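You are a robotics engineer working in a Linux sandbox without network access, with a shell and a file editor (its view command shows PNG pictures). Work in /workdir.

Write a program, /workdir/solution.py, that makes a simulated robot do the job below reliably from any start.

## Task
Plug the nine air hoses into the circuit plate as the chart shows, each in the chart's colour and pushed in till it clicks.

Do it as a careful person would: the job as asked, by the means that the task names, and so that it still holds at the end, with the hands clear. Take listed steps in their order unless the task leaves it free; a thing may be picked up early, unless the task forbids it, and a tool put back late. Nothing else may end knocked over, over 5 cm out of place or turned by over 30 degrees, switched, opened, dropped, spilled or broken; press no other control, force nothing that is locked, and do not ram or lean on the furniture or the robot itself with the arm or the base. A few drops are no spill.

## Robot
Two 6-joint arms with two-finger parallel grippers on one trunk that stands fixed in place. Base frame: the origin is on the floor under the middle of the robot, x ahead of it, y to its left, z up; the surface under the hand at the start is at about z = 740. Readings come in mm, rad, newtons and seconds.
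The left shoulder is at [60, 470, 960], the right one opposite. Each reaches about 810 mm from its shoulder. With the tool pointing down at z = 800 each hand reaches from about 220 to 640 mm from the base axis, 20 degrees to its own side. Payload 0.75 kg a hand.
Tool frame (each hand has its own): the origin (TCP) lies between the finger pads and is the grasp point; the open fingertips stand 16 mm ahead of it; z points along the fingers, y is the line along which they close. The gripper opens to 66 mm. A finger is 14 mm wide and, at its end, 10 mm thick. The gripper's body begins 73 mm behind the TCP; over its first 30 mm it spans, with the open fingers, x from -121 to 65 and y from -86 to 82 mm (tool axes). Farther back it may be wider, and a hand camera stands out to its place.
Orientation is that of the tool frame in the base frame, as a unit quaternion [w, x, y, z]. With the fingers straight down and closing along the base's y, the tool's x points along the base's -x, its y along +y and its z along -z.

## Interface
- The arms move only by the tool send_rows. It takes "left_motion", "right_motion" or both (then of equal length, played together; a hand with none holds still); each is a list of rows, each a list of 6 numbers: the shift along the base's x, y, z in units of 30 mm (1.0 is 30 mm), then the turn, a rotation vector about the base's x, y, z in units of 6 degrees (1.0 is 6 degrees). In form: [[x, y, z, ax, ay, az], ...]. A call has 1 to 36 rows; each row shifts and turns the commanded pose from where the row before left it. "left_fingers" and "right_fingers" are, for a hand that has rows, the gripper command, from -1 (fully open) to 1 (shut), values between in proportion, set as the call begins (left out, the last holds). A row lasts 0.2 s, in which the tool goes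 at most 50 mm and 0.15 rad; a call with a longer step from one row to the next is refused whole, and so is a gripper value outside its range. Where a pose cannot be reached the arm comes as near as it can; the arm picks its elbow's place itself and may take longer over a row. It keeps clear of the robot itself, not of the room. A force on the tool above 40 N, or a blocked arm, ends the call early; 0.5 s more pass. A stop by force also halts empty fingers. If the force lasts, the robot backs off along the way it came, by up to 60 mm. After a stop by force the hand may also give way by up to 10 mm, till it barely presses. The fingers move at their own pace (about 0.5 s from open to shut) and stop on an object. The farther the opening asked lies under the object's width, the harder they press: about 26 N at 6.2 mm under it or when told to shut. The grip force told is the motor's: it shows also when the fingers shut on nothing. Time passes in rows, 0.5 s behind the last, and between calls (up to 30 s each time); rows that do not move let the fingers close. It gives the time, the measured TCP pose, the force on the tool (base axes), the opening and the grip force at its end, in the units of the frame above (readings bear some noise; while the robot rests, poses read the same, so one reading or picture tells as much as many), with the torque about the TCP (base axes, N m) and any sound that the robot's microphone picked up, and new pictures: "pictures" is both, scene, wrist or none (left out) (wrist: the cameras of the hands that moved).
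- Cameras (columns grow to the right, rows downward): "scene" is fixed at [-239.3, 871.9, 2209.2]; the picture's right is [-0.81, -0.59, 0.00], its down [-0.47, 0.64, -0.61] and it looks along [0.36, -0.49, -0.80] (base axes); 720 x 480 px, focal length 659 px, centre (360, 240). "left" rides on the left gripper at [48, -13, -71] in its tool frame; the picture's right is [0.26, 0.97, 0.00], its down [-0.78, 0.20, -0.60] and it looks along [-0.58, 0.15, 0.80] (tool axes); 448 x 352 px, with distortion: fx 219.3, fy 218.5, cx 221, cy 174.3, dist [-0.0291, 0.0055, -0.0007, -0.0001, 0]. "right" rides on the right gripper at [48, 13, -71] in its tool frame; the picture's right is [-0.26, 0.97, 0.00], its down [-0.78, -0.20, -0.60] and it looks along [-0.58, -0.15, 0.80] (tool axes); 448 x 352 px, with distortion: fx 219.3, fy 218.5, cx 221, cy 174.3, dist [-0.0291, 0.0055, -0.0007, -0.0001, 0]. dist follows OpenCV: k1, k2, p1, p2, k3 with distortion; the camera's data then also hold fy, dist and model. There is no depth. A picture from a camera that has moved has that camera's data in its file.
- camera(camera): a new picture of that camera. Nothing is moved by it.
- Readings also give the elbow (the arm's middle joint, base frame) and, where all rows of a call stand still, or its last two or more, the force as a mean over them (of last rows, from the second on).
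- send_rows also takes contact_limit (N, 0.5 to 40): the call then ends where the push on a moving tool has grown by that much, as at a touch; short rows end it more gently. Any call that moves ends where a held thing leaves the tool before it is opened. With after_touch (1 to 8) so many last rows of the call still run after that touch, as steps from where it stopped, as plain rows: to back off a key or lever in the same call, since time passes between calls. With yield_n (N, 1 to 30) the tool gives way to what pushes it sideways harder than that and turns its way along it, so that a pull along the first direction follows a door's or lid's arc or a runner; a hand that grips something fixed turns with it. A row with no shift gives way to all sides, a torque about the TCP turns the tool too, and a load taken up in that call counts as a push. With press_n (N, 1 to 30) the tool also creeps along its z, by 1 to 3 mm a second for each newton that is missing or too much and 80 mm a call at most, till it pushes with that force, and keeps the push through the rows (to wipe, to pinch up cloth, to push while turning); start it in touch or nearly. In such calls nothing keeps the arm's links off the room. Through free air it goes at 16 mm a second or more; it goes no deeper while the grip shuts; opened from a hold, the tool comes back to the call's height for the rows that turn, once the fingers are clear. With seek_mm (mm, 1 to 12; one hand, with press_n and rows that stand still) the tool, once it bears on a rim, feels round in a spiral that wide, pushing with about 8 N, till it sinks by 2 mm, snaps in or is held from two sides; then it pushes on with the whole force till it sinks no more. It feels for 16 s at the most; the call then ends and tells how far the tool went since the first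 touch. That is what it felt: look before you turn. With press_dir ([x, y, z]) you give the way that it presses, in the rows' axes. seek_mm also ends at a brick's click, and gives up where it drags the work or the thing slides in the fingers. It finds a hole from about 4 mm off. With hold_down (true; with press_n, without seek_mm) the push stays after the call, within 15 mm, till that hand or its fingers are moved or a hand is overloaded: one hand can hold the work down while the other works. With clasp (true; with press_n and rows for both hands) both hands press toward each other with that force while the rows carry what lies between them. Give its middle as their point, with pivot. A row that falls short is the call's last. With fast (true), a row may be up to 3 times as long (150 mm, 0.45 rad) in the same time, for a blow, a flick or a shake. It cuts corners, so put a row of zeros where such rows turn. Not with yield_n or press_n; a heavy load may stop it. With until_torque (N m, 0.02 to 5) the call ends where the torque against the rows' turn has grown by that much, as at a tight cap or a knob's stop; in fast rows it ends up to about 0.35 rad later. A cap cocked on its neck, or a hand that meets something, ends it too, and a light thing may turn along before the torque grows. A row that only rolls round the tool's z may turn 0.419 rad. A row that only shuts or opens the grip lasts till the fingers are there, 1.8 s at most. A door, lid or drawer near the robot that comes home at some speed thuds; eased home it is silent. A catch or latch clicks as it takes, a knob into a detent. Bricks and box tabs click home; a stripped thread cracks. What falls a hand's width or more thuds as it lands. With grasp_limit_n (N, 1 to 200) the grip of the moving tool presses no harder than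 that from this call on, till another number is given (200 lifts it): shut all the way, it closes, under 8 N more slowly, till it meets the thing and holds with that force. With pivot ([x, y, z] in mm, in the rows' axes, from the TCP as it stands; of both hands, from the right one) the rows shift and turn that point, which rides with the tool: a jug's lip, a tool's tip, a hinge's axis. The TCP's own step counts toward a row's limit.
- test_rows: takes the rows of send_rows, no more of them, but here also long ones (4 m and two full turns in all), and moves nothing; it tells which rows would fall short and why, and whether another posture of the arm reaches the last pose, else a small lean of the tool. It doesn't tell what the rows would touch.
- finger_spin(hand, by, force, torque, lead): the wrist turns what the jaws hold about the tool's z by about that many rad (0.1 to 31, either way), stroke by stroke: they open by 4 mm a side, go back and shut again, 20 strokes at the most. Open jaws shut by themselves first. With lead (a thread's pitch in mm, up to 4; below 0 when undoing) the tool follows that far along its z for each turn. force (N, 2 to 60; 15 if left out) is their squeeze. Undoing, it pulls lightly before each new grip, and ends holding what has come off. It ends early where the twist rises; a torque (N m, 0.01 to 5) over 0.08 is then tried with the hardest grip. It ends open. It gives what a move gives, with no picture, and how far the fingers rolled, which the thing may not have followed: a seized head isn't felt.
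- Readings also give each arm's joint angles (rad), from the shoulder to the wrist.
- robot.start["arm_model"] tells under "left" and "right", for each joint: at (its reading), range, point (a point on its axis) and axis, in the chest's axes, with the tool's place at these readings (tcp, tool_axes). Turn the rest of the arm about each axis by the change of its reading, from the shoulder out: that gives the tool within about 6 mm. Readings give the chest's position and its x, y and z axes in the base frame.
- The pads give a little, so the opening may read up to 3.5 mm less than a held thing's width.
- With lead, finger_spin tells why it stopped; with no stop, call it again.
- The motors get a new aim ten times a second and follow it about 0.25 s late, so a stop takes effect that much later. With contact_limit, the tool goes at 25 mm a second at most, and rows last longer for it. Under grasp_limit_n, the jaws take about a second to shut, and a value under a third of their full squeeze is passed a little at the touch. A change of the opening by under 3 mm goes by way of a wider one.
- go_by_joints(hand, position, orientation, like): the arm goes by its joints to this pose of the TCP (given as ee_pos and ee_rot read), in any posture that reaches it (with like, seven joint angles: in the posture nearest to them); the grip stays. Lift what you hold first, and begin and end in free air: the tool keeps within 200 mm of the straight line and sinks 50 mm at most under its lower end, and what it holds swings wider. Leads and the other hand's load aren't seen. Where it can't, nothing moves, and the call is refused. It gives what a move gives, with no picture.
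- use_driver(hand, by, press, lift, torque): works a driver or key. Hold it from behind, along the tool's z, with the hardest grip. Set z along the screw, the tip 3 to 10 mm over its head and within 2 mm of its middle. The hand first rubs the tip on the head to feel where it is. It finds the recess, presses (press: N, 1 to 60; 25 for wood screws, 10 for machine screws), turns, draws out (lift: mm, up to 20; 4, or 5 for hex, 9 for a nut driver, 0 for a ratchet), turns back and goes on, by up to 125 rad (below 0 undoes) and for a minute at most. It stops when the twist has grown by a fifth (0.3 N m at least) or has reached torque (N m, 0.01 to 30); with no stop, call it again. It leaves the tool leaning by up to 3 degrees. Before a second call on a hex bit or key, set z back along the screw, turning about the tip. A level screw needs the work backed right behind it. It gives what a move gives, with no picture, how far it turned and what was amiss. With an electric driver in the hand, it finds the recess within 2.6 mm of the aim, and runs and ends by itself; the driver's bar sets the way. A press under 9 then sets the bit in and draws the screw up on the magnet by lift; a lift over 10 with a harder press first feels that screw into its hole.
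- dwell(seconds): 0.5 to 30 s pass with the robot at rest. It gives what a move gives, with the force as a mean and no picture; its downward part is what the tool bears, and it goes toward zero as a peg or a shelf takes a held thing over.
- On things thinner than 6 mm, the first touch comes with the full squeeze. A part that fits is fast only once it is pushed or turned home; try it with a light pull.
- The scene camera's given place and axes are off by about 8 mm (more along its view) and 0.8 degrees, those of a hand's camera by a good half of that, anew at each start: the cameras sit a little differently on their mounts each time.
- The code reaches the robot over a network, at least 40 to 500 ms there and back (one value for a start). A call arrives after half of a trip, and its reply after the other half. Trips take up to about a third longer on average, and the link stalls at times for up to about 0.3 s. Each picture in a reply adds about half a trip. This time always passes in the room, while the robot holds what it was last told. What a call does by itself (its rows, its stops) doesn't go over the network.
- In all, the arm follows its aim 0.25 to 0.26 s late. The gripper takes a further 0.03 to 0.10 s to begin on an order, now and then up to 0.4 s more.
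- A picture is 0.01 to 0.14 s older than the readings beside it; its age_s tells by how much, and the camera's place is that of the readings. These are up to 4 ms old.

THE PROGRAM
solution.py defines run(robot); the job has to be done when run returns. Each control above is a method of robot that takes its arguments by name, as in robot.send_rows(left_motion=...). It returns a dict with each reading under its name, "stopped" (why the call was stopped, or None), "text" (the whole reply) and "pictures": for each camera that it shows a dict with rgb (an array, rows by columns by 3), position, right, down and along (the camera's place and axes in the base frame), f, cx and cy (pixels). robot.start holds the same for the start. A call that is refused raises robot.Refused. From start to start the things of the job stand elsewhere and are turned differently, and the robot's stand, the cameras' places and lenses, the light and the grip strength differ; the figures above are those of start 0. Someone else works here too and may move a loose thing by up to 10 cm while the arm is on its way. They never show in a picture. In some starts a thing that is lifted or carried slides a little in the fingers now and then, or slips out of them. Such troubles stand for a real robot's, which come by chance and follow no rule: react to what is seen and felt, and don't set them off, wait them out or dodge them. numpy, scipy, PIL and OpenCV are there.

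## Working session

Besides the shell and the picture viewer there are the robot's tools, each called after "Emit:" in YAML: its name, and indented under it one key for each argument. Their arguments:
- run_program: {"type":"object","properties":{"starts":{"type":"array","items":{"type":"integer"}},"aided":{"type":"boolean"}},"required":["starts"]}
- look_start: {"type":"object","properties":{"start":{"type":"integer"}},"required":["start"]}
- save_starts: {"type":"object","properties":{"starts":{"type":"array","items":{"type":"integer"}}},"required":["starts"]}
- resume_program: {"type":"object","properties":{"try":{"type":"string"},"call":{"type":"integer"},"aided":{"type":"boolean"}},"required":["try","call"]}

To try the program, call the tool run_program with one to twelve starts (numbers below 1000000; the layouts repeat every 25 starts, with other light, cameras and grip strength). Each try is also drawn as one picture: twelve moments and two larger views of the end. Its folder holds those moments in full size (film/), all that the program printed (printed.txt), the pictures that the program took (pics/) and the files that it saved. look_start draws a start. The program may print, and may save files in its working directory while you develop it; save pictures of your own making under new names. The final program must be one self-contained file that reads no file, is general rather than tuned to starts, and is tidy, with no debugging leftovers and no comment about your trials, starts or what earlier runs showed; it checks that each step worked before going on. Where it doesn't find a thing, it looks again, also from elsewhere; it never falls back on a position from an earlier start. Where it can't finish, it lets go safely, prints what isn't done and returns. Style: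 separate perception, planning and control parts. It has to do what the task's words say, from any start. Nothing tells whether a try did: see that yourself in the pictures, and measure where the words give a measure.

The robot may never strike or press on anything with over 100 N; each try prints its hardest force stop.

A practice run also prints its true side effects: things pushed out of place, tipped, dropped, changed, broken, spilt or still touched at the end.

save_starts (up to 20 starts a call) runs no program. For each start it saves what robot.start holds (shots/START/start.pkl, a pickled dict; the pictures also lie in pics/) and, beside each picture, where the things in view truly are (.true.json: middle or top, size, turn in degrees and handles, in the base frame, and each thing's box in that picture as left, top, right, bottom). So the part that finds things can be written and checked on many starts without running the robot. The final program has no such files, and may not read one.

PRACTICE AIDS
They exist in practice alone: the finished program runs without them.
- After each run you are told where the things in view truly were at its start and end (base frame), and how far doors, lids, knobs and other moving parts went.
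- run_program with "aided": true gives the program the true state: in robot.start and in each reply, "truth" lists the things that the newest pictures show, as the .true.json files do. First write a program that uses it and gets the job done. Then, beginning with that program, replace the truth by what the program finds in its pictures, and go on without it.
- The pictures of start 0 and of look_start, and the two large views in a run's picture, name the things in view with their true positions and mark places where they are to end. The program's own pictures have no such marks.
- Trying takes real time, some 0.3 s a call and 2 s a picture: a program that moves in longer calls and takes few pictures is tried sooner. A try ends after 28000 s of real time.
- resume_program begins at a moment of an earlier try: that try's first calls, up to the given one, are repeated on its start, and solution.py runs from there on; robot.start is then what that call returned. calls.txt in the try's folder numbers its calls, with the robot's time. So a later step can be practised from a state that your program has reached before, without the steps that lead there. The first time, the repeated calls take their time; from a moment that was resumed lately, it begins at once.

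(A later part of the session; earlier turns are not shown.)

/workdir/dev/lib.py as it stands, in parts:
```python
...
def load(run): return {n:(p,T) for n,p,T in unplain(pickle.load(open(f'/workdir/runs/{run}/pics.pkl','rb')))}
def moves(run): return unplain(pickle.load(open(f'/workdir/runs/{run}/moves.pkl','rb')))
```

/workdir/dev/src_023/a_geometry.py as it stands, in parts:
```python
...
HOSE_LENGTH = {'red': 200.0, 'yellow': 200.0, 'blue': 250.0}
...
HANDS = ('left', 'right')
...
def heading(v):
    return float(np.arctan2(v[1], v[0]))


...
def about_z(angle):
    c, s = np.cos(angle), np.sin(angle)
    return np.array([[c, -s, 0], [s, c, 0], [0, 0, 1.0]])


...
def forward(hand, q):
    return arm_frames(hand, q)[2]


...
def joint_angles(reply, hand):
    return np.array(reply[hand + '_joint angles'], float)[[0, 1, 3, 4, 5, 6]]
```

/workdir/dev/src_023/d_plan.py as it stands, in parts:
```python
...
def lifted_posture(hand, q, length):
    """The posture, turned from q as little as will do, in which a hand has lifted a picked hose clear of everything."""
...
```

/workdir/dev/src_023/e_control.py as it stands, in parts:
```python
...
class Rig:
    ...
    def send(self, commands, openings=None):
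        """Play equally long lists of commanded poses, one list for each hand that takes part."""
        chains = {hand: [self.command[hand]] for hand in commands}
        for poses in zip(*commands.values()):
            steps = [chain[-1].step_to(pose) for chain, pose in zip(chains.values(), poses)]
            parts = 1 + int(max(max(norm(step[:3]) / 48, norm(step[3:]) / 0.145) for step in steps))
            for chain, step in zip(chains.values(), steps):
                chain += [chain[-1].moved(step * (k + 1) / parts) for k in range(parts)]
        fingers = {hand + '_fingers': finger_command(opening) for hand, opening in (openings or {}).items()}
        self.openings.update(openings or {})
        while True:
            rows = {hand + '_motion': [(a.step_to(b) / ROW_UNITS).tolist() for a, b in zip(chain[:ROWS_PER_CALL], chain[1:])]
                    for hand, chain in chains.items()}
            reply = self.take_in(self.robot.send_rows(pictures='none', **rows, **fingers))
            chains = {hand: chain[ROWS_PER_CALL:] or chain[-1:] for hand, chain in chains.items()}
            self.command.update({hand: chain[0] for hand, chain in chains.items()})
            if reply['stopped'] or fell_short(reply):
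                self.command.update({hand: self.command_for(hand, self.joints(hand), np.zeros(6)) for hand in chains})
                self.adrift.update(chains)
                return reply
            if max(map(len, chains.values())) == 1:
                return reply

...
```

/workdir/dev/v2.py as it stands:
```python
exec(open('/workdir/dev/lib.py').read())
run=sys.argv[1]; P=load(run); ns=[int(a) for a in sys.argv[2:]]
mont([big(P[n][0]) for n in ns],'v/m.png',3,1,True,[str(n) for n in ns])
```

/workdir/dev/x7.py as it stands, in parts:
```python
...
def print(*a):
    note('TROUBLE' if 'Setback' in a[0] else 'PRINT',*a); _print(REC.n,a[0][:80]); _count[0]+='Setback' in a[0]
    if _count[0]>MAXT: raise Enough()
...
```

```bash
cd /workdir; cat > dev/t44.py <<'EOF'
import re,sys
for run in sys.argv[1:]:
    cur=[]
    for l in open(f'/workdir/runs/{run}/log.txt'):
        m=re.match(r'(\d+) ',l)
        if m: n=int(m[1])
        if '>> plug_in' in l: cur=[]
        nums=lambda s: ','.join('%.1f'%float(x) for x in re.findall(r'-?\d+\.\d*',s))
        if '# held' in l: cur.append('\n      held '+nums(l.split('ax')[0])+' '+l.split('ax')[1].split(']')[1].split('port')[0]+f'@{n}')
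        if '# landing' in l: cur.append('\n      L '+nums(l)+' ->')
        if '# push' in l: cur.append(l.split()[2]+':'+nums(l))
        if 'SEATED' in l and int(l.split()[4])>0: print(run[-2:],n,*l.split()[2:5],*cur)
EOF
python3 dev/t44.py 023_start51 023_start55 023_start57 023_start58 023_start60 023_start68 023_start73 | cut -c1-170
```

```text
51 189 B1 right 2 
      held -0.6,-0.8,12.7  q0.65 ang 54.9 @171 
      L -0.2,-0.4,-1.4 -> 5:0.2,-0.2,-1.5 8:0.5,-0.0,-1.8 
      L 1.1,-0.3,-1.0 -> 5:1.4,0.8,-1.0 8:1.8,1.1,-1.0 
      L -2.1,-0.2,-1.6 -> 5:-1.4,-1.4,-4.1 8:-1.1,-1.5,-7.2 11:-0.6,-0.9,-9.3
51 255 A1 left 3 
      held 2.0,-0.2,9.0  q0.75 ang 59.7 @226 
      L -0.7,2.3,-1.0 -> 5:1.3,1.1,-1.0 8:1.4,1.0,-1.3 
      L -0.6,0.3,-1.3 -> 5:-0.3,0.4,-1.6 8:-0.3,0.3,-2.2 
      L 1.0,0.6,-0.8 -> 5:1.4,-0.3,-0.9 8:1.7,-1.2,-1.0 
      held 1.5,-0.0,9.1  q0.73 ang 59.1 @247 
      L -2.1,-0.2,-1.9 -> 5:-2.2,1.3,-3.9 8:-1.9,1.2,-5.0 11:-2.0,1.1,-5.7 13:-1.9,1.4,-7.9 15:-1.5,1.1,-8.9
51 442 P2 right 1 
      held 3.1,-1.0,11.5  q0.65 ang 53.8 @429 
      L 0.3,0.5,-1.2 -> 5:0.2,0.5,-1.6 8:0.3,0.5,-1.7 
      L -1.9,0.1,-2.9 -> 5:0.1,-2.2,-4.4 8:0.0,-2.0,-5.7 11:-0.1,-1.6,-9.0
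51 640 R1 right 1 
      held 0.7,-0.4,8.7  q0.77 ang 55.2 @626 
      L 1.8,-0.6,-0.4 -> 5:3.8,2.2,-0.3 8:5.3,5.0,-4.5 
      L -2.9,0.2,-4.1 -> 5:-2.2,-1.6,-5.2 8:-2.1,-1.4,-8.0
51 672 P3 right 1 
      held 0.7,-0.6,8.7  q0.58 ang 56.1 @660 
      L 1.1,-0.5,-0.6 -> 5:0.7,1.1,-0.9 8:1.1,1.1,-1.2 
      L -1.8,-0.3,-1.9 -> 5:0.4,-1.8,-4.4 8:0.3,-1.6,-7.2 11:0.4,-1.1,-9.1
55 254 A1 left 4 
      held 2.5,0.1,10.6  q0.81 ang 62.3 @219 
      L -1.4,0.3,-0.9 -> 5:-0.6,0.3,-0.8 8:0.3,-0.7,-0.9 
      L 1.3,0.4,-0.3 -> 5:1.7,-0.6,-0.2 8:3.6,-2.8,-0.4 
      L 0.2,-1.1,-0.1 -> 5:-0.0,-1.5,-0.3 8:0.6,-1.9,-0.7 
      held 2.1,0.4,10.7  q0.88 ang 62.2 @239 
      L 3.5,-0.2,0.1 -> 5:3.4,-2.5,-0.1 8:5.2,-4.4,-4.3 11:6.0,-4.7,-8.5 
      L -4.3,-0.8,-2.7 -> 5:-3.7,1.7,-4.2 8:-3.6,1.2,-5.2 11:-3.4,1.5,-5.7 13:-3.0,1.4,-8.6
55 504 V1 right 3 
      held 7.5,3.0,1.1  q0.56 ang 47.4 @463 
      L -0.4,0.3,-3.2 -> 5:-0.2,-0.7,-7.4 8:-0.8,0.9,-10.7 11:-0.2,1.9,-11.3 13:-0.4,3.3,-14.4 
      L 0.3,1.5,-6.1 -> 5:-2.0,0.4,-11.5 8:-0.7,1.1,-12.1 11:-0.9,3.3,-14.9 
      L 0.3,-0.6,-4.5 -> 5:0.5,-0.9,-11.7 8:1.6,0.1,-12.5 11:1.7,0.9,-13.2 
      held -0.4,-0.1,5.2  q0.67 ang 58.3 @495 
      L -4.7,-1.4,-2.8 -> 5:-0.0,-4.8,-2.8 8:0.2,-4.8,-3.0 11:0.3,-4.9,-3.2 13:0.1,-5.2,-3.5 15:-0.9,-5.9,-10.0
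57 141 B2 left 1 
      held 1.1,-0.4,8.8  q0.92 ang 57.2 @127 
      L 0.3,-1.3,-2.3 -> 5:0.3,-2.0,-2.4 8:1.1,-2.3,-2.5 
      L 0.2,-0.3,-2.1 -> 5:-0.1,-0.6,-4.7 8:-0.1,-0.5,-8.3 11:0.2,-0.7,-10.3
58 79 C1 left 1 
      held 2.1,-0.1,11.4  q0.96 ang 54.7 @66 
      L 0.2,0.5,-1.6 -> 5:0.6,-0.1,-1.9 8:1.5,-1.2,-2.0 
      L -2.2,-0.7,-1.1 -> 5:-0.8,0.0,-3.2 8:-0.5,0.2,-5.7 11:-0.7,0.2,-10.1
58 218 B1 right 1 
      held 1.4,0.5,9.7  q0.54 ang 55.4 @206 
      L 0.2,-0.8,-1.2 -> 5:1.4,0.0,-1.4 8:2.8,1.3,-1.4 
      L -0.4,0.3,-1.7 -> 5:-0.4,0.1,-4.3 8:-0.2,-0.0,-7.7 11:-0.0,0.4,-9.9
58 380 V4 right 3 
      held 1.5,1.0,8.8  q0.69 ang 52.5 @338 
      L -0.3,0.1,-1.6 -> 5:-1.9,1.8,-3.8 8:-1.9,1.3,-5.1 11:-1.7,1.3,-5.9 13:-1.6,1.4,-6.2 15:-1.2,1.1,-6.4 17:-1.1,0.8,-6.6 17:-1.1,0.9,-6.7 
      L 1.6,0.4,-1.1 -> 5:1.8,-0.3,-1.4 8:1.8,-0.3,-1.4 
      L -2.4,0.6,-1.6 -> 5:-2.1,1.4,-3.6 8:-1.9,1.2,-4.9 11:-1.5,1.1,-5.6 13:-1.3,1.1,-6.1 15:-1.4,0.9,-6.2 17:-1.3,0.9,-6.4 17:-1.3,0.9,-6.8 
      held 1.4,0.6,7.5  q0.77 ang 51.6 @373 
      L -0.1,0.1,-0.6 -> 5:-1.9,0.8,-3.2 8:-1.9,0.8,-4.2 11:-1.7,0.8,-5.5 13:-1.0,0.4,-8.6
58 441 V14 right 1 
      held 1.3,0.3,9.1  q0.73 ang 58.4 @429 
      L -0.2,1.3,-1.6 -> 5:-0.2,1.3,-1.7 8:1.8,2.3,-1.6 
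      L 0.5,0.3,-2.5 -> 5:0.9,0.8,-4.9 8:1.0,0.6,-9.6
58 707 P3 right 1 
      held 2.6,0.7,9.1  q0.67 ang 56.0 @695 
      L 0.5,-0.9,-1.1 -> 5:1.4,0.3,-0.7 8:2.3,0.8,-0.7 
      L -1.2,0.0,-1.9 -> 5:-0.6,-0.7,-4.8 8:-0.7,-0.7,-7.5 11:-0.4,-0.5,-9.4
60 210 B1 right 1 
      held -0.9,-0.2,12.0  q0.73 ang 57.5 @198 
      L -0.0,0.7,-1.5 -> 5:-0.1,0.6,-1.7 8:0.6,0.5,-2.0 
      L 0.7,-0.2,-2.0 -> 5:0.7,-0.1,-4.0 8:0.4,-0.3,-8.1
60 537 V12 right 2 
      held 1.5,-0.1,10.4  q0.71 ang 57.0 @519 
      L -0.4,-0.0,-1.8 -> 5:0.2,0.0,-2.0 8:0.3,0.3,-2.1 
      L 2.4,0.6,-0.6 -> 5:2.6,2.6,-0.7 8:3.6,3.3,-0.8 
      L -2.0,0.2,-1.4 -> 5:-1.8,-1.1,-3.0 8:-1.8,-0.9,-4.9 11:-1.5,-1.0,-8.5
60 599 R2 right 3 
      held -2.5,-0.6,9.0  q0.35 ang 57.4 @566 
      L 0.6,1.7,-0.8 -> 5:0.1,1.7,-1.0 8:1.0,2.3,-0.9 
      L -0.8,0.2,-0.4 -> 5:-0.4,-0.1,-0.6 8:0.5,1.0,-0.9 
      L 2.6,-0.2,-0.4 -> 5:3.1,1.7,-0.7 8:4.6,4.0,-4.7 11:4.9,4.5,-8.5 13:5.8,5.1,-9.0 
      held -4.7,-0.4,11.9  q0.38 ang 57.4 @591 
      L -0.5,-0.4,-1.8 -> 5:-0.5,-1.0,-3.8 8:-0.1,-0.8,-5.4 11:-0.1,-0.7,-7.8 13:0.1,-0.5,-9.4
60 708 R1 right 1 
      held -0.3,-0.6,9.5  q0.79 ang 54.5 @694 
      L 0.9,-0.4,-0.8 -> 5:1.3,0.0,-1.2 8:2.5,0.6,-1.0 
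      L -1.1,0.3,-1.8 -> 5:-1.3,-0.1,-3.5 8:-1.0,-0.2,-5.2 11:-1.1,0.1,-8.8
73 189 B1 right 1 
      held -0.3,-0.6,12.5  q0.79 ang 60.3 @176 
      L 0.6,-0.6,-0.3 -> 5:1.4,0.3,-0.2 8:2.5,0.9,-0.6 
      L -2.3,0.1,-0.1 -> 5:-0.9,-0.9,-0.9 8:-0.5,-0.4,-2.5 11:-0.4,-0.3,-6.6 13:-0.3,-0.3,-9.3
73 263 A1 left 1 
      held 0.6,0.7,11.0  q0.69 ang 54.6 @251 
      L 1.1,0.6,-0.8 -> 5:1.8,-0.7,-1.2 8:3.2,-1.3,-1.4 
      L 0.5,0.6,-2.0 -> 5:0.8,-0.0,-4.5 8:1.1,-0.3,-9.7
73 299 V4 right 2 
      held 7.5,-0.7,10.3  q0.69 ang 52.7 @270 
      L -2.2,0.2,-3.1 -> 5:-2.3,0.9,-3.8 8:-1.9,1.3,-5.1 11:-1.8,1.4,-5.3 13:-1.8,1.3,-5.9 15:-1.8,1.1,-6.1 17:-1.6,0.9,-6.5 17:-1.7,0.7,-6.8 
      L -0.1,1.6,-1.7 -> 5:0.7,1.9,-1.8 8:0.7,2.5,-2.0 
      L -0.0,-1.0,-2.5 -> 5:-0.6,0.1,-3.9 8:-0.2,0.2,-5.5 11:-0.2,-0.1,-6.5 13:0.1,-0.4,-9.4
73 353 S2 left 1 
      held 0.7,0.6,13.6  q0.83 ang 55.7 @339 
      L 0.1,-1.2,-0.6 -> 5:-0.4,-1.4,-0.9 8:0.1,-1.9,-0.6 
      L 0.5,-0.3,-0.5 -> 5:0.3,-0.6,-2.9 8:0.1,-0.8,-4.9 11:0.1,-1.0,-8.7
73 597 V12 right 1 
      held 0.3,-0.6,8.7  q0.73 ang 61.6 @585 
      L -0.1,1.5,-0.3 -> 5:-0.2,1.7,-0.4 8:0.5,2.2,-0.4 
      L -0.5,0.4,-2.6 -> 5:-0.5,-0.2,-3.8 8:-0.7,-0.3,-6.1 11:-0.8,-0.4,-8.9
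```

```bash
cd /workdir; export OMP_NUM_THREADS=1 OPENBLAS_NUM_THREADS=1; cat > dev/t45.py <<'EOF'
exec(open('/workdir/dev/lib.py').read())
import re
rows=[]
for run in sys.argv[1:]:
    Pi=load(run); src={}
    for l in open(f'/workdir/runs/{run}/log.txt'):
        m=re.match(r'(\d+) ',l)
        if m: n=int(m[1])
        nums=lambda s: np.array(re.findall(r'-?\d+\.\d*',s),float)
        if '>> pick' in l: kind='table'
        if '>> hand_over' in l: kind='air'
        if '>> close' in l: ch=l.split()[-1]
        if '# expected' in l: src[ch]=(kind,nums(l)[7],nums(l)[15])
        if '# held' in l: held=nums(l); pn=n
        if '# landing' in l: L=nums(l); pushes=[]
        if '# push' in l: pushes.append(nums(l))
        if 'SEATED' in l:
            h=l.split()[3]; p,T=Pi[pn]; az=heading(T[h].R[:,1])-np.pi/2
            inh=[q for q in pushes if q[2]<-3.3][0]@about_z(az); fin=nums(l)[3:]
            rows.append(dict(run=run,name=l.split()[2],hand=h,att=int(l.split()[4]),held=held,inh=inh,fin=fin,src=src[h],pn=pn,L=L))
pickle.dump(rows,open('dev/ins.pkl','wb'))
for kind in ('table','air'):
  for h in HANDS:
    R=[r for r in rows if r['hand']==h and r['src'][0]==kind and r['held'][6]>0.5]
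    A=np.array([[r['inh'][0],r['inh'][1],r['fin'][0],r['fin'][1],r['fin'][2],r['held'][7]-54,r['src'][1]-54,r['held'][0],r['held'][2]] for r in R])
    print(kind,h,len(R),'mean',A.mean(0),'sd',A.std(0))
    X=np.c_[np.ones(len(A)),A[:,5]-A[:,6],A[:,6]]; c=np.linalg.lstsq(X,A[:,0],rcond=None)[0]; print('   ahead ~ 1, change, expected',c,(A[:,0]-X@c).std())
for r in sorted(rows,key=lambda r:r['inh'][0])[:16]+sorted(rows,key=lambda r:r['inh'][0])[-6:]: print(r['run'][-2:],r['pn'],r['name'],r['hand'],r['att'],r['inh'],r['fin'],r['held'][[0,1,2,6,7]],r['src'][0],float(r['src'][1]),float(r['src'][2]))
EOF
python3 dev/t45.py 023_start51 023_start55 023_start57 023_start58 023_start60 023_start75 023_start68 023_start73
```

```text
table left 19 mean [-0.42  0.07 -0.14  0.12 -9.04  2.5   0.14 -0.62 13.18] sd [0.6  0.41 0.66 0.47 0.76 1.62 0.62 0.95 1.08]
   ahead ~ 1, change, expected [-0.09 -0.12 -0.26] 0.5670599637579125
table right 27 mean [-0.33 -0.2  -0.14 -0.28 -8.85  2.87  0.31 -0.86 13.14] sd [0.82 0.47 0.75 0.42 0.52 1.55 1.23 0.96 0.88]
   ahead ~ 1, change, expected [-0.42  0.05 -0.1 ] 0.8036953318622655
air left 31 mean [-0.94 -0.09 -0.61  0.03 -9.27  1.96  0.13  1.18  9.69] sd [0.88 0.33 0.79 0.35 0.57 1.6  0.33 1.15 1.13]
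   ahead ~ 1, change, expected [-0.36 -0.31 -0.09] 0.7115883423341688
air right 60 mean [-0.85  0.02 -0.55  0.03 -9.13  1.51  0.05  1.39  9.79] sd [1.17 0.48 1.24 0.43 0.47 2.25 0.42 2.17 2.31]
   ahead ~ 1, change, expected [-0.82 -0.04  0.6 ] 1.1283585864665517
55 495 V1 right 3 [-4.85 -1.88 -3.51] [ -5.88  -1.22 -10.04] [-0.4  -0.1   5.2   0.67 58.3 ] air 53.3 47.4
55 239 A1 left 4 [-4.06 -0.57 -4.24] [-3.26 -0.46 -8.59] [ 2.1   0.4  10.7   0.88 62.2 ] air 53.8 55.4
51 626 R1 right 1 [-2.73  0.17 -5.25] [-2.51  0.26 -7.96] [ 0.7  -0.4   8.7   0.77 55.2 ] air 54.2 55.3
51 247 A1 left 3 [-2.6  -0.07 -3.92] [-1.87  0.14 -8.95] [ 1.5  -0.    9.1   0.73 59.1 ] air 53.8 55.5
73 682 P3 right 0 [-2.26 -0.   -3.8 ] [-1.87 -0.16 -8.87] [ 0.4  -1.4   9.4   0.58 57.5 ] air 54.3 53.0
51 429 P2 right 1 [-2.16 -0.03 -4.39] [-1.63  0.13 -9.03] [ 3.1  -1.   11.5   0.65 53.8 ] air 54.1 53.9
68 521 V12 right 0 [-2.06  0.18 -3.95] [-1.82  0.03 -9.08] [ 0.2   0.9   8.8   0.71 57.1 ] air 54.0 53.8
68 549 R2 right 0 [-2.06  0.06 -3.48] [-1.54 -0.01 -9.35] [ 2.1   0.8  10.3   0.71 59.2 ] air 53.6 59.0
58 140 B2 right 0 [-2.04 -0.14 -3.53] [-1.69  0.09 -8.78] [ 2.7  -0.3   8.9   0.65 54.7 ] air 54.1 54.5
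58 373 V4 right 3 [-2.02  0.13 -4.18] [-1.08  0.   -8.64] [ 1.4   0.6   7.5   0.77 51.6 ] air 53.4 53.3
58 593 V12 right 0 [-1.99  0.43 -4.41] [-1.5   0.65 -9.01] [ 2.2   0.1   9.1   0.67 53.3 ] air 54.5 53.4
60 519 V12 right 2 [-1.99  0.42 -4.94] [-1.78  0.21 -8.51] [ 1.5  -0.1  10.4   0.71 57.  ] air 54.0 57.0
55 163 V2 left 0 [-1.99 -0.2  -4.42] [-1.56 -0.13 -9.2 ] [ 2.2   0.3  10.4   0.83 54.7 ] air 54.0 54.0
51 171 B1 right 2 [-1.98 -0.2  -4.06] [-1.08 -0.3  -9.27] [-0.6  -0.8  12.7   0.65 54.9 ] table 54.4 55.0
75 707 V12 right 1 [-1.9   0.75 -4.78] [-0.97  0.8  -8.75] [ 0.5  -1.5  13.    0.67 54.1 ] air 54.2 54.1
57 350 P1 right 0 [-1.85  0.07 -4.23] [-1.42  0.11 -8.97] [ 1.7  -0.2   8.6   0.79 55.  ] air 54.0 54.9
55 176 B1 right 0 [ 1.11 -0.88 -3.92] [ 1.26 -0.7  -9.06] [-1.9  -0.6  13.5   0.48 56.4 ] table 53.9 55.3
58 429 V14 right 1 [ 1.21  0.14 -4.94] [ 1.19 -0.07 -9.61] [ 1.3   0.3   9.1   0.73 58.4 ] air 54.7 55.1
51 474 V1 right 0 [ 1.31 -1.25 -4.02] [ 2.03 -1.1  -9.72] [-4.8  -1.   14.4   0.65 51.7 ] air 55.1 51.8
75 173 B1 right 1 [ 1.65  0.66 -4.33] [ 1.55  0.37 -8.57] [-0.4  -1.2  13.5   0.58 54.7 ] table 54.4 54.7
75 319 V14 right 1 [ 1.99  0.88 -9.96] [ 1.98  0.88 -9.96] [ 2.5  -0.4  11.2   0.62 55.9 ] air 54.1 55.5
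60 661 P3 right 0 [ 2.46 -0.12 -5.39] [ 2.39 -0.01 -9.5 ] [ 2.6 -0.5 12.3  0.6 53.9] air 54.3 54.0
```

```bash
cd /workdir; export OMP_NUM_THREADS=1 OPENBLAS_NUM_THREADS=1; grep -E "^(33[89]|34[0-9]|35[01]|37[3-9]|380) " runs/023_start58/log.txt | sed -e "s/{'hardest press[^}]*}//" -e 's/send_rows //' | cut -c1-130; python3 - <<'EOF'
exec(open('/workdir/dev/lib.py').read())
for n,h,c,o,k in moves('023_start58'):
    if n in(342,348,380): print(n,joint_angles(o,h),o[h+'_moment'],c.p)
EOF
python3 dev/v2.py 023_start58 309 338 373; cp v/m.png v/m1.png;  python3 dev/v2.py 023_start55 219 239 463 495; python3 -c "
import cv2,numpy as np
a=cv2.imread('/workdir/v/m1.png');b=cv2.imread('/workdir/v/m.png');cv2.imwrite('/workdir/v/m.png',np.vstack([a,b]))"
```

```text
338 camera {'camera': 'right'}
339 t=738.9 right n=3 p=[499.7, -92.6, 832.6] F=[-0.6, -1.2, 2.5] w=12.4   
340 t=740.2 right n=2 p=[500.5, -94.0, 827.2] F=[-4.9, -7.1, 2.6] w=12.4   
341 t=741.5 right n=2 p=[500.7, -92.9, 822.3] F=[-5.7, -6.3, 5.3] w=12.4   
342 t=743.1 right n=3 p=[498.9, -91.2, 820.0] F=[-1.5, 0.8, 7.1] w=12.4   
343 t=744.4 right n=2 p=[498.7, -91.5, 818.7] F=[-2.4, -2.7, 12.1] w=12.4   
344 t=745.7 right n=2 p=[498.6, -91.1, 817.9] F=[-2.5, -2.6, 16.9] w=12.4   
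345 t=747.1 right n=2 p=[498.5, -90.7, 817.6] F=[-6.4, -6.1, 18.6] w=12.4   
346 t=749.7 right n=8 p=[498.6, -90.4, 817.4] F=[-6.6, -3.4, 22.1] w=12.4   
347 t=752.4 right n=8 p=[498.3, -90.1, 817.1] F=[-5.5, -4.7, 22.6] w=12.4   
348 t=754.8 right n=7 p=[498.1, -89.5, 817.0] F=[-5.0, -3.1, 22.5] w=12.4   
349 t=757.5 right n=9 p=[497.3, -89.6, 817.2] F=[12.8, 15.3, -14.1] w=12.4   
350 t=759.0 right n=2 p=[497.3, -89.6, 817.4] F=[9.1, 10.3, -13.3] w=12.4   
351 t=761.3 right n=7 p=[499.4, -87.6, 835.2] F=[3.8, 5.0, -4.4] w=12.4   
373 camera {'camera': 'right'}
374 t=803.6 right n=4 p=[501.0, -95.6, 834.3] F=[-5.1, -7.5, 2.8] w=12.4   
375 t=804.9 right n=2 p=[500.7, -93.9, 826.9] F=[-4.2, -5.4, 3.0] w=12.4   
376 t=806.5 right n=3 p=[501.4, -93.4, 822.3] F=[0.3, 0.3, 3.4] w=12.4   
377 t=808.1 right n=3 p=[499.6, -92.5, 819.7] F=[-1.4, -0.3, 8.2] w=12.4   
378 t=809.4 right n=2 p=[499.5, -92.3, 818.7] F=[1.1, 4.0, 10.3] w=12.4   
379 t=810.8 right n=2 p=[499.4, -92.0, 817.3] F=[-2.5, -1.6, 16.5] w=12.4   
380 t=812.1 right n=2 p=[499.9, -92.0, 814.2] F=[-3.3, -3.8, 16.6] w=12.4   {'heard': 'snap'}
342 [ 0.99  0.9   1.24 -1.09  1.1   1.87] [-0.07, 0.05, -0.13] [499.91 -92.49 818.4 ]
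348 [ 1.01  0.93  1.23 -1.17  1.13  1.88] [-0.03, 0.09, -0.08] [492.66 -94.8  794.14]
380 [ 0.99  0.91  1.25 -1.12  1.08  1.88] [0.15, 0.12, 0.08] [496.75 -94.68 801.41]
```

View /workdir/v/m.png

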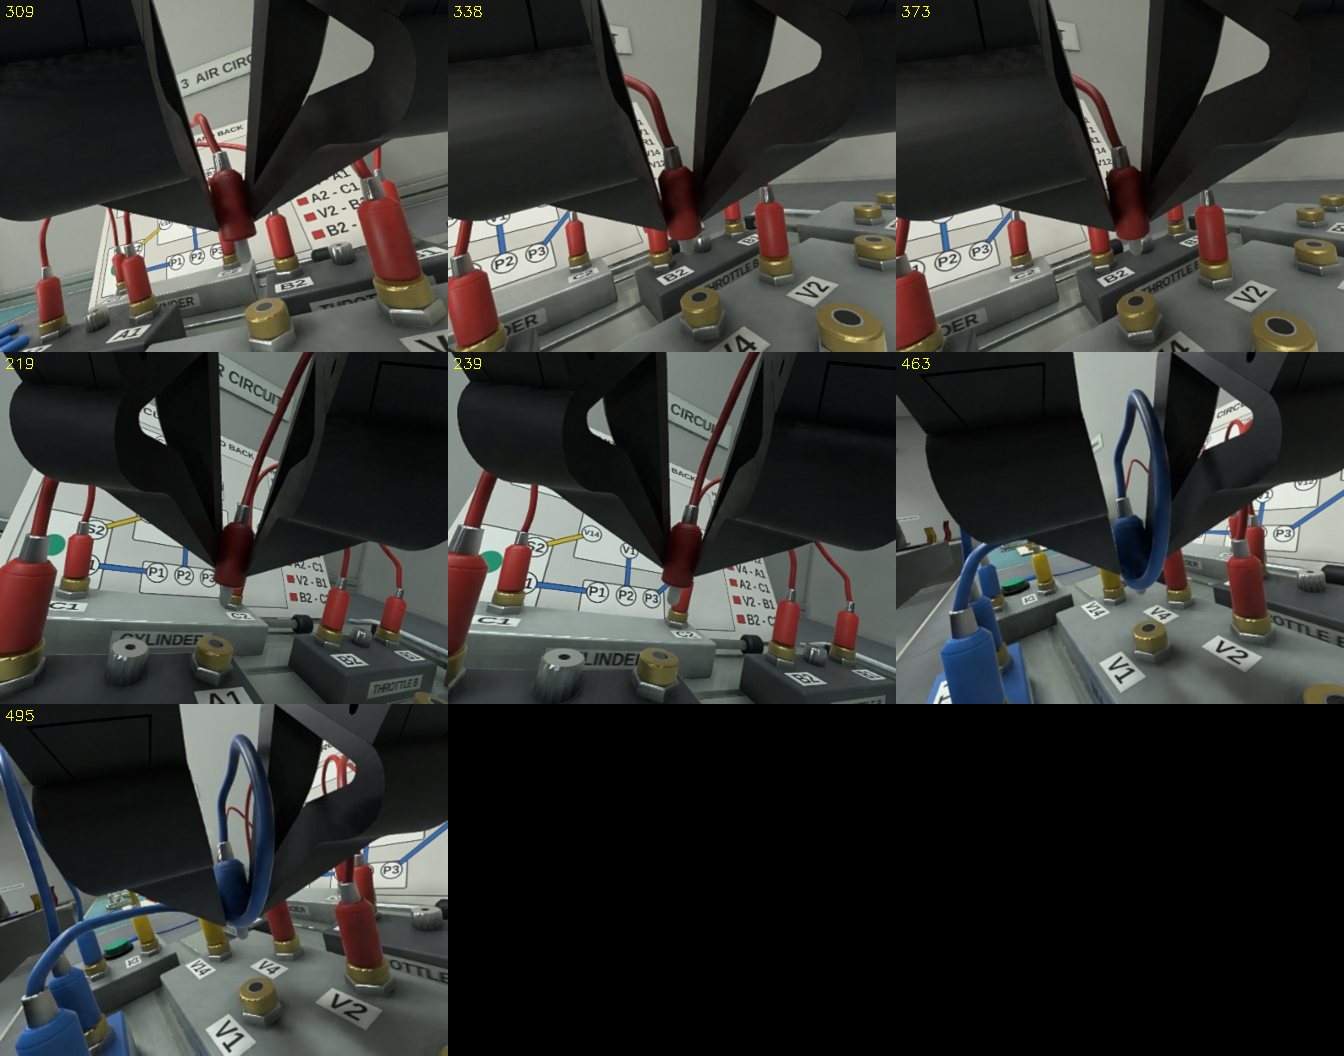

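```bash
cd /workdir; export OMP_NUM_THREADS=1 OPENBLAS_NUM_THREADS=1; cat > dev/t46.py <<'EOF'
exec(open('/workdir/dev/lib.py').read())
import re
out=[]
for run in [f'023_start{s}' for s in (51,55,57,58,60,68,73,75)]:
    M=moves(run); L=open(f'/workdir/runs/{run}/log.txt').read().split('\n'); st=None
    for i,l in enumerate(L):
        m=re.match(r'(\d+) ',l)
        if m: n=int(m[1])
        if '>> begin' in l: col=l.split()[3]
        if '>> pick' in l: st='pick'; hand=l.split()[-1]
        if '# expected' in l and st=='pick':
            st=None; o=[o for k,h,c,o,_ in M if k==n+1][0]; q=joint_angles(o,hand); T=forward(hand,q); out.append((hand,q,HOSE_LENGTH[col]))
            try: r=lifted_posture(hand,q,HOSE_LENGTH[col]); s=f'{r} {forward(hand,r).p.round()}'
            except Trouble: s='FAIL'
            if s=='FAIL' or abs(r-q).max()>1.2: print(run[-2:],n,hand,col,q,T.p.round(),'az',round(np.degrees(heading(T.R[:,1]))-90),s)
pickle.dump(out,open('dev/lifts.pkl','wb')); print(len(out))
EOF
python3 dev/t46.py; f(){ sed -n $2p runs/023_start$1/log.txt | sed -e "s/{'hardest press[^}]*}//" -e 's/send_rows //' | cut -c1-${3:-150}; echo; }; f 60 238,270; f 68 196,218; f 68 812,835
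```

```text
51 88 right red [ 0.39  0.2   2.33 -1.34  0.23 -1.42] [ 440. -363.  830.] az -183 [ 0.27 -0.04  1.32 -0.    1.56 -2.83] [ 440. -363. 1157.]
51 139 right red [ 0.53  0.28  2.3  -1.67  0.34 -0.98] [ 444. -321.  823.] az -183 [ 0.37  0.02  1.25 -0.    1.57 -2.75] [ 444. -321. 1157.]
51 206 right red [ 0.05  0.21  2.34 -2.    0.03 -1.05] [ 462. -456.  828.] az -182 FAIL
51 392 left blue [0.25 0.52 1.83 0.07 0.1  3.08] [585. 337. 827.] az -194 FAIL
51 496 left yellow [ 0.59  0.48  1.86 -0.92  0.41 -1.72] [514. 241. 827.] az -178 [ 0.47  0.25  0.94 -0.    1.65 -2.67] [ 479.  259. 1157.]
55 145 right red [ 0.32  0.21  2.34 -1.49  0.23 -1.31] [ 449. -387.  830.] az -185 [ 0.21 -0.03  1.31 -0.    1.56 -2.87] [ 449. -387. 1157.]
55 197 right red [-0.15  0.39  2.01 -2.4  -0.2  -0.92] [ 540. -517.  828.] az -176 FAIL
55 340 left blue [ 0.39  0.43  1.95 -0.99  0.56 -1.49] [520. 378. 828.] az -154 [ 0.2   0.18  0.86 -0.    1.81 -2.56] [ 480.  386. 1207.]
55 394 left blue [ 0.32  0.58  1.71 -0.86  0.29 -2.07] [606. 336. 825.] az -180 [ 0.24  0.15  0.9  -0.    1.79 -2.94] [ 470.  370. 1207.]
57 159 right red [ 0.27  0.3   2.24 -2.23  0.11 -0.75] [ 487. -369.  823.] az -175 FAIL
57 218 right red [-0.07  0.35  2.14 -0.27  0.01 -2.81] [ 521. -500.  825.] az -187 FAIL
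58 162 right red [ 0.11  0.53  1.76 -0.41  0.28 -2.66] [ 598. -432.  825.] az -181 FAIL
58 399 left yellow [ 0.63  0.6   1.67 -0.9   0.4  -1.84] [548. 190. 824.] az -185 [ 0.52  0.31  0.85 -0.    1.68 -2.75] [ 478.  230. 1157.]
58 662 left blue [ 0.3   0.72  1.44 -0.46  0.35 -2.48] [657. 319. 827.] az -182 [ 0.25  0.21  0.81 -0.    1.82 -2.94] [ 483.  363. 1207.]
60 146 right red [ 0.27  0.36  2.05  2.46 -0.22  0.84] [ 515. -371.  828.] az -177 FAIL
60 232 right red [-0.04  0.56  1.7   0.08  0.27  3.01] [ 618. -489.  832.] az -179 FAIL
60 350 left blue [ 0.38  0.7   1.44 -0.56  0.42 -2.39] [640. 285. 829.] az -184 [ 0.31  0.18  0.86 -0.    1.81 -2.94] [ 468.  340. 1207.]
68 116 right red [ 0.04  0.37  2.13  1.67 -0.33  1.94] [ 515. -515.  824.] az -210 [-0.1   0.2   1.02 -0.    1.63 -2.74] [ 515. -515. 1157.]
68 190 right red [ 0.09  0.37  2.12 -1.62  0.15 -1.19] [ 527. -456.  823.] az -195 [ 0.03  0.24  0.95 -0.    1.65 -2.85] [ 527. -456. 1157.]
68 243 right red [ 0.41  0.46  1.96 -1.26  0.3  -1.4 ] [ 538. -322.  820.] az -189 [ 0.3   0.3   0.86 -0.    1.68 -2.69] [ 519. -328. 1157.]
68 412 left blue [ 0.24  0.57  1.67 -0.07  0.27 -3.05] [611. 342. 835.] az -192 FAIL
73 86 right red [ 0.47  0.31  2.24  1.6  -0.42  2.08] [ 468. -354.  825.] az -192 [ 0.28  0.07  1.19 -0.    1.58 -2.72] [ 468. -354. 1157.]
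73 142 right red [ 0.11  0.31  2.16 -0.23  0.09 -2.94] [ 502. -425.  824.] az -173 FAIL
73 317 left yellow [ 0.78  0.42  2.04 -1.4   0.38 -1.32] [449. 190. 824.] az -192 [ 0.62  0.29  0.87 -0.    1.68 -2.78] [ 449.  190. 1157.]
73 383 left blue [ 0.39  0.54  1.8  -0.97  0.26 -1.97] [576. 305. 823.] az -185 FAIL
73 518 left yellow [ 0.66  0.52  1.84 -1.17  0.52 -1.43] [516. 231. 826.] az -175 [ 0.48  0.27  0.9  -0.    1.67 -2.65] [ 480.  249. 1157.]
75 87 right red [ 0.33  0.22  2.4  -1.99  0.3  -0.81] [ 443. -394.  825.] az -185 [ 0.2  -0.05  1.34 -0.    1.56 -2.9 ] [ 443. -394. 1157.]
75 137 right red [ 0.49  0.27  2.32 -1.9   0.3  -0.89] [ 449. -327.  825.] az -177 [ 0.35  0.03  1.23 -0.    1.58 -2.88] [ 449. -327. 1157.]
75 202 right red [-0.07  0.22  2.41  2.82  0.18  0.21] [ 458. -486.  824.] az -177 FAIL
75 348 left blue [ 0.46  0.41  2.06 -1.44  0.33 -1.38] [510. 317. 823.] az -180 [ 0.33  0.21  0.82 -0.    1.82 -2.88] [ 472.  330. 1207.]
75 401 left blue [ 0.29  0.46  1.94 -1.13  0.26 -1.8 ] [556. 367. 824.] az -179 FAIL
75 770 left blue [ 0.51  0.58  1.72 -0.89  0.28 -2.07] [569. 237. 823.] az -192 FAIL
71
   # >> close right
145 t=294.9 right n=3 p=[546.8, -368.2, 759.3] F=[-5.1, -1.2, 4.1] w=12.4 {'right_fingers': 1.0}  
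146 camera {'camera': 'right'}
   # expected [-1.2  0.4 11.6] ax[0.79 0.01 0.61] q0.96 ang 52.2 got [-1.4 -0.2 12.6] ax[0.83 0.   0.56] q0.92 ang 55.8
147 t=298.2 right n=10 p=[515.1, -371.2, 827.7] F=[5.8, 2.1, -4.9] w=12.4   
   # TROUBLE Setback: no way found to lift the hose
   # >> regroup
148 dwell t=299.9  {'seconds': 1.0}  
149 t=301.9 right n=6 p=[514.4, -371.2, 861.1] F=[0.1, -0.4, -5.3] w=12.4   
150 camera {'camera': 'right'}
   # CHECKPOINT 150 150
   # >> hand_over
151 t=310.5 right n=36 p=[473.9, -128.8, 1203.5] F=[-8.4, -3.5, -5.8] w=12.5   
152 t=313.5 right n=11 p=[467.0, -188.8, 1156.5] F=[-1.1, -1.0, 0.8] w=12.4   
153 t=317.5 left n=16 p=[409.7, -56.8, 1048.9] F=[-4.4, 6.7, -1.4] w=66.2 {'left_fingers': -1.0}  
154 camera {'camera': 'left'}
   # hanging [ 516.6 -152.2  986.4] ax[-0.04  0.09 -1.  ] q1.00 ang -177.8
155 t=320.9 left n=10 p=[478.8, -114.5, 1009.1] F=[-8.9, 11.8, -3.1] w=66.2   
156 camera {'camera': 'left'}
   # hanging [ 514.9 -150.5  987.8] ax[ 0.02  0.02 -1.  ] q1.00 ang 178.8
157 t=323.2 left n=5 p=[489.4, -129.5, 1000.1] F=[-6.9, 10.7, 0.5] w=66.2   
158 camera {'camera': 'left'}
   # hanging [ 514.4 -150.   988.1] ax[-0.03  0.08 -1.  ] q0.98 ang -178.4
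   # >> settle left
159 t=325.2 left n=3 p=[494.9, -134.1, 992.9] F=[-7.0, 9.1, -0.4] w=66.2   
160 t=326.3 left n=2 p=[491.7, -132.4, 969.2] F=[10.9, -15.9, 0.9] w=66.2   
161 t=327.5 left n=2 p=[491.6, -135.0, 996.5] F=[-6.2, 10.2, -0.9] w=66.2   
   # left [ 16.15 -17.     2.49   1.89   1.18   0.95]
   # >> close left
162 t=329.3 left n=3 p=[491.6, -135.2, 996.9] F=[-7.0, 9.0, -1.0] w=0.0 {'left_fingers': 1.0}  
   # TROUBLE Setback: the fingers have missed the plug
   # >> regroup
163 dwell t=331.1  {'seconds': 1.0}  

118 t=234.3 right n=36 p=[618.4, -390.5, 1050.3] F=[1.6, 0.5, -4.7] w=12.2   
119 t=239.7 right n=24 p=[526.1, -498.0, 1161.5] F=[1.5, -0.4, -3.3] w=12.2   
   # CHECKPOINT 119 119
   # >> hand_over
120 t=244.8 right n=21 p=[437.2, -135.0, 1161.0] F=[1.0, 0.2, 2.5] w=12.2   
121 t=248.9 left n=16 p=[478.6, 9.1, 1046.3] F=[-7.3, 4.6, -0.6] w=65.7 {'left_fingers': -1.0}  
122 camera {'camera': 'left'}
   # hanging [ 485.9 -127.3  982.5] ax[ 0.  0. -1.] q1.00 ang 180.0
123 t=252.0 left n=10 p=[493.9, -88.4, 1001.7] F=[-10.9, 10.2, -2.0] w=65.7   
124 camera {'camera': 'left'}
   # hanging [ 485.7 -126.1  983.1] ax[-0.   -0.02 -1.  ] q0.98 ang -179.9
125 t=254.2 left n=5 p=[485.0, -102.5, 992.6] F=[-5.8, 6.0, 0.7] w=65.7   
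126 camera {'camera': 'left'}
   # hanging [ 485.7 -125.8  983.1] ax[-0.02  0.07 -1.  ] q1.00 ang -179.0
   # >> settle left
127 t=255.9 left n=3 p=[493.3, -111.9, 987.5] F=[-4.4, 4.1, 0.6] w=65.7   
128 t=256.9 left n=2 p=[490.8, -117.5, 984.8] F=[1.8, -1.7, -1.6] w=65.7   
129 t=258.0 left n=2 p=[492.3, -118.2, 977.7] F=[2.4, -1.2, -3.4] w=65.7   
   # left [ 1.35 -3.05 18.08  1.5   1.21 -2.13]
   # >> close left
130 t=259.6 left n=3 p=[490.8, -117.6, 995.1] F=[-6.4, 5.9, -0.1] w=0.0 {'left_fingers': 1.0}  
   # TROUBLE Setback: the fingers have missed the plug
   # >> regroup

   # expected [ 1.4 -0.1  8.5] ax[ 1.    0.   -0.01] q0.88 ang 90.4 got [ 1.7 -0.9  8.4] ax[ 1.    0.03 -0.01] q0.88 ang 90.6
474 t=874.0 left n=8 p=[560.2, 190.2, 825.6] F=[12.4, -7.5, -3.4] w=12.1   
475 t=878.6 left n=18 p=[489.5, 226.8, 1161.2] F=[1.0, -0.7, -4.0] w=12.1   
   # CHECKPOINT 475 475
   # >> hand_over
476 t=884.6 left n=24 p=[435.6, -65.8, 1162.4] F=[1.2, -1.8, 2.7] w=12.2   
477 t=889.9 right n=21 p=[521.4, -202.9, 1053.5] F=[-11.2, -1.6, -1.8] w=66.3 {'right_fingers': -1.0}  
478 camera {'camera': 'right'}
   # hanging [ 461.6 -126.5  986.8] ax[ 0.11 -0.12 -0.99] q0.92 ang 173.5
479 t=893.2 right n=8 p=[487.8, -161.4, 1012.1] F=[11.6, 4.6, 0.5] w=66.3   
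480 camera {'camera': 'right'}
   # hanging [ 462.  -127.3  987.1] ax[ 0.03  0.01 -1.  ] q0.88 ang 178.0
481 t=896.6 right n=6 p=[478.6, -135.6, 999.7] F=[1.9, -0.1, 2.7] w=66.3   
482 camera {'camera': 'right'}
   # hanging [ 461.9 -127.2  986.4] ax[ 0.12 -0.27 -0.95] q0.92 ang 172.8
   # >> settle right
483 t=899.6 right n=6 p=[483.9, -135.2, 1005.3] F=[1.9, -0.2, -4.5] w=66.3   
484 t=901.5 right n=4 p=[476.0, -132.3, 1003.6] F=[-8.4, -4.7, -1.6] w=66.3   
485 t=902.9 right n=2 p=[473.1, -129.9, 1000.8] F=[-8.8, -4.9, -1.0] w=66.3   
   # left [ 0.71 -0.09  0.51  0.29 -0.29  0.02]
   # >> close right
486 t=904.9 right n=3 p=[473.1, -128.8, 1001.3] F=[-8.9, -4.1, -1.7] w=0.0 {'right_fingers': 1.0}  
   # TROUBLE Setback: the fingers have missed the plug
   # >> regroup
```

```bash
cd /workdir; export OMP_NUM_THREADS=1 OPENBLAS_NUM_THREADS=1; sed -n 835,862p runs/023_start68/log.txt | sed -e "s/{'hardest press[^}]*}//" -e 's/send_rows //' | cut -c1-150; python3 - <<'EOF'
exec(open('/workdir/dev/lib.py').read())
for n,h,c,o,k in moves('023_start68'):
    if n in(477,479,481,483,484,485,486): print(n,joint_angles(o,h))
P=load('023_start68'); print(P[482][1]['right'].p)
EOF
python3 dev/v2.py 023_start68 478 480 482
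```

```text
   # >> regroup
487 dwell t=906.8  {'seconds': 1.0}  
488 t=908.6 right n=3 p=[473.1, -128.3, 1001.4] F=[0.9, 1.2, 0.6] w=25.9 {'right_fingers': 0.21212121212121215}  
489 t=911.0 right n=7 p=[488.1, -160.2, 1050.2] F=[-10.8, -4.3, -3.2] w=25.9   
490 t=916.8 right n=20 p=[428.1, -325.5, 1032.2] F=[7.0, 2.4, 0.5] w=25.9   
491 camera {'camera': 'left'}
   # CHECKPOINT 491 491
   # >> hand_over
492 t=920.1 left n=4 p=[435.0, -64.4, 1161.1] F=[9.6, -14.7, 6.7] w=12.1   
493 t=924.5 right n=17 p=[477.5, -214.3, 1050.0] F=[0.7, -0.4, 2.0] w=66.1 {'right_fingers': -1.0}  
494 camera {'camera': 'right'}
   # hanging [449.9 -95.9 975.9] ax[ 0.  0. -1.] q1.00 ang 180.0
495 t=928.1 right n=9 p=[460.0, -139.5, 1000.0] F=[0.3, -0.1, 2.5] w=66.1   
496 camera {'camera': 'right'}
   # hanging [ 449.4 -104.1  980.3] ax[ 0.03 -0.01 -1.  ] q0.94 ang 178.5
497 t=930.9 right n=5 p=[462.1, -116.8, 991.4] F=[-5.4, -3.6, 0.2] w=66.1   
498 camera {'camera': 'right'}
   # hanging [ 449.1 -103.3  980.6] ax[ 0.02 -0.01 -1.  ] q0.92 ang 178.6
   # >> settle right
499 t=933.0 right n=2 p=[462.6, -115.7, 993.0] F=[-4.7, -2.7, 0.6] w=66.1   
   # left [ 0.24 -0.05  0.29  0.21  0.18 -0.23]
   # >> close right
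500 t=935.0 right n=3 p=[463.1, -115.1, 992.7] F=[-0.9, -0.3, 0.4] w=12.6 {'right_fingers': 1.0}  
501 camera {'camera': 'right'}
   # expected [1.5 0.2 8.6] ax[ 0.81 -0.    0.59] q0.92 ang 54.0 got [0.  0.8 9. ] ax[ 0.81 -0.01  0.59] q0.73 ang 53.8
502 t=937.9 left n=6 p=[434.9, -60.5, 1120.9] F=[9.1, -10.9, 4.3] w=12.1   
   # CHECKPOINT 502 502
   # >> pass_on left
477 [ 0.21  0.67  0.88  0.98  1.71 -1.63]
479 [ 0.34  0.54  1.16  0.83  1.46 -1.71]
481 [ 0.36  0.57  1.22  0.99  1.42 -1.77]
483 [ 0.43  0.54  1.14  0.72  1.38 -1.57]
484 [ 0.45  0.56  1.1   0.69  1.44 -1.54]
485 [ 0.45  0.56  1.09  0.69  1.45 -1.54]
486 [ 0.45  0.57  1.08  0.69  1.46 -1.54]
[ 465.87 -134.57  992.45]
```

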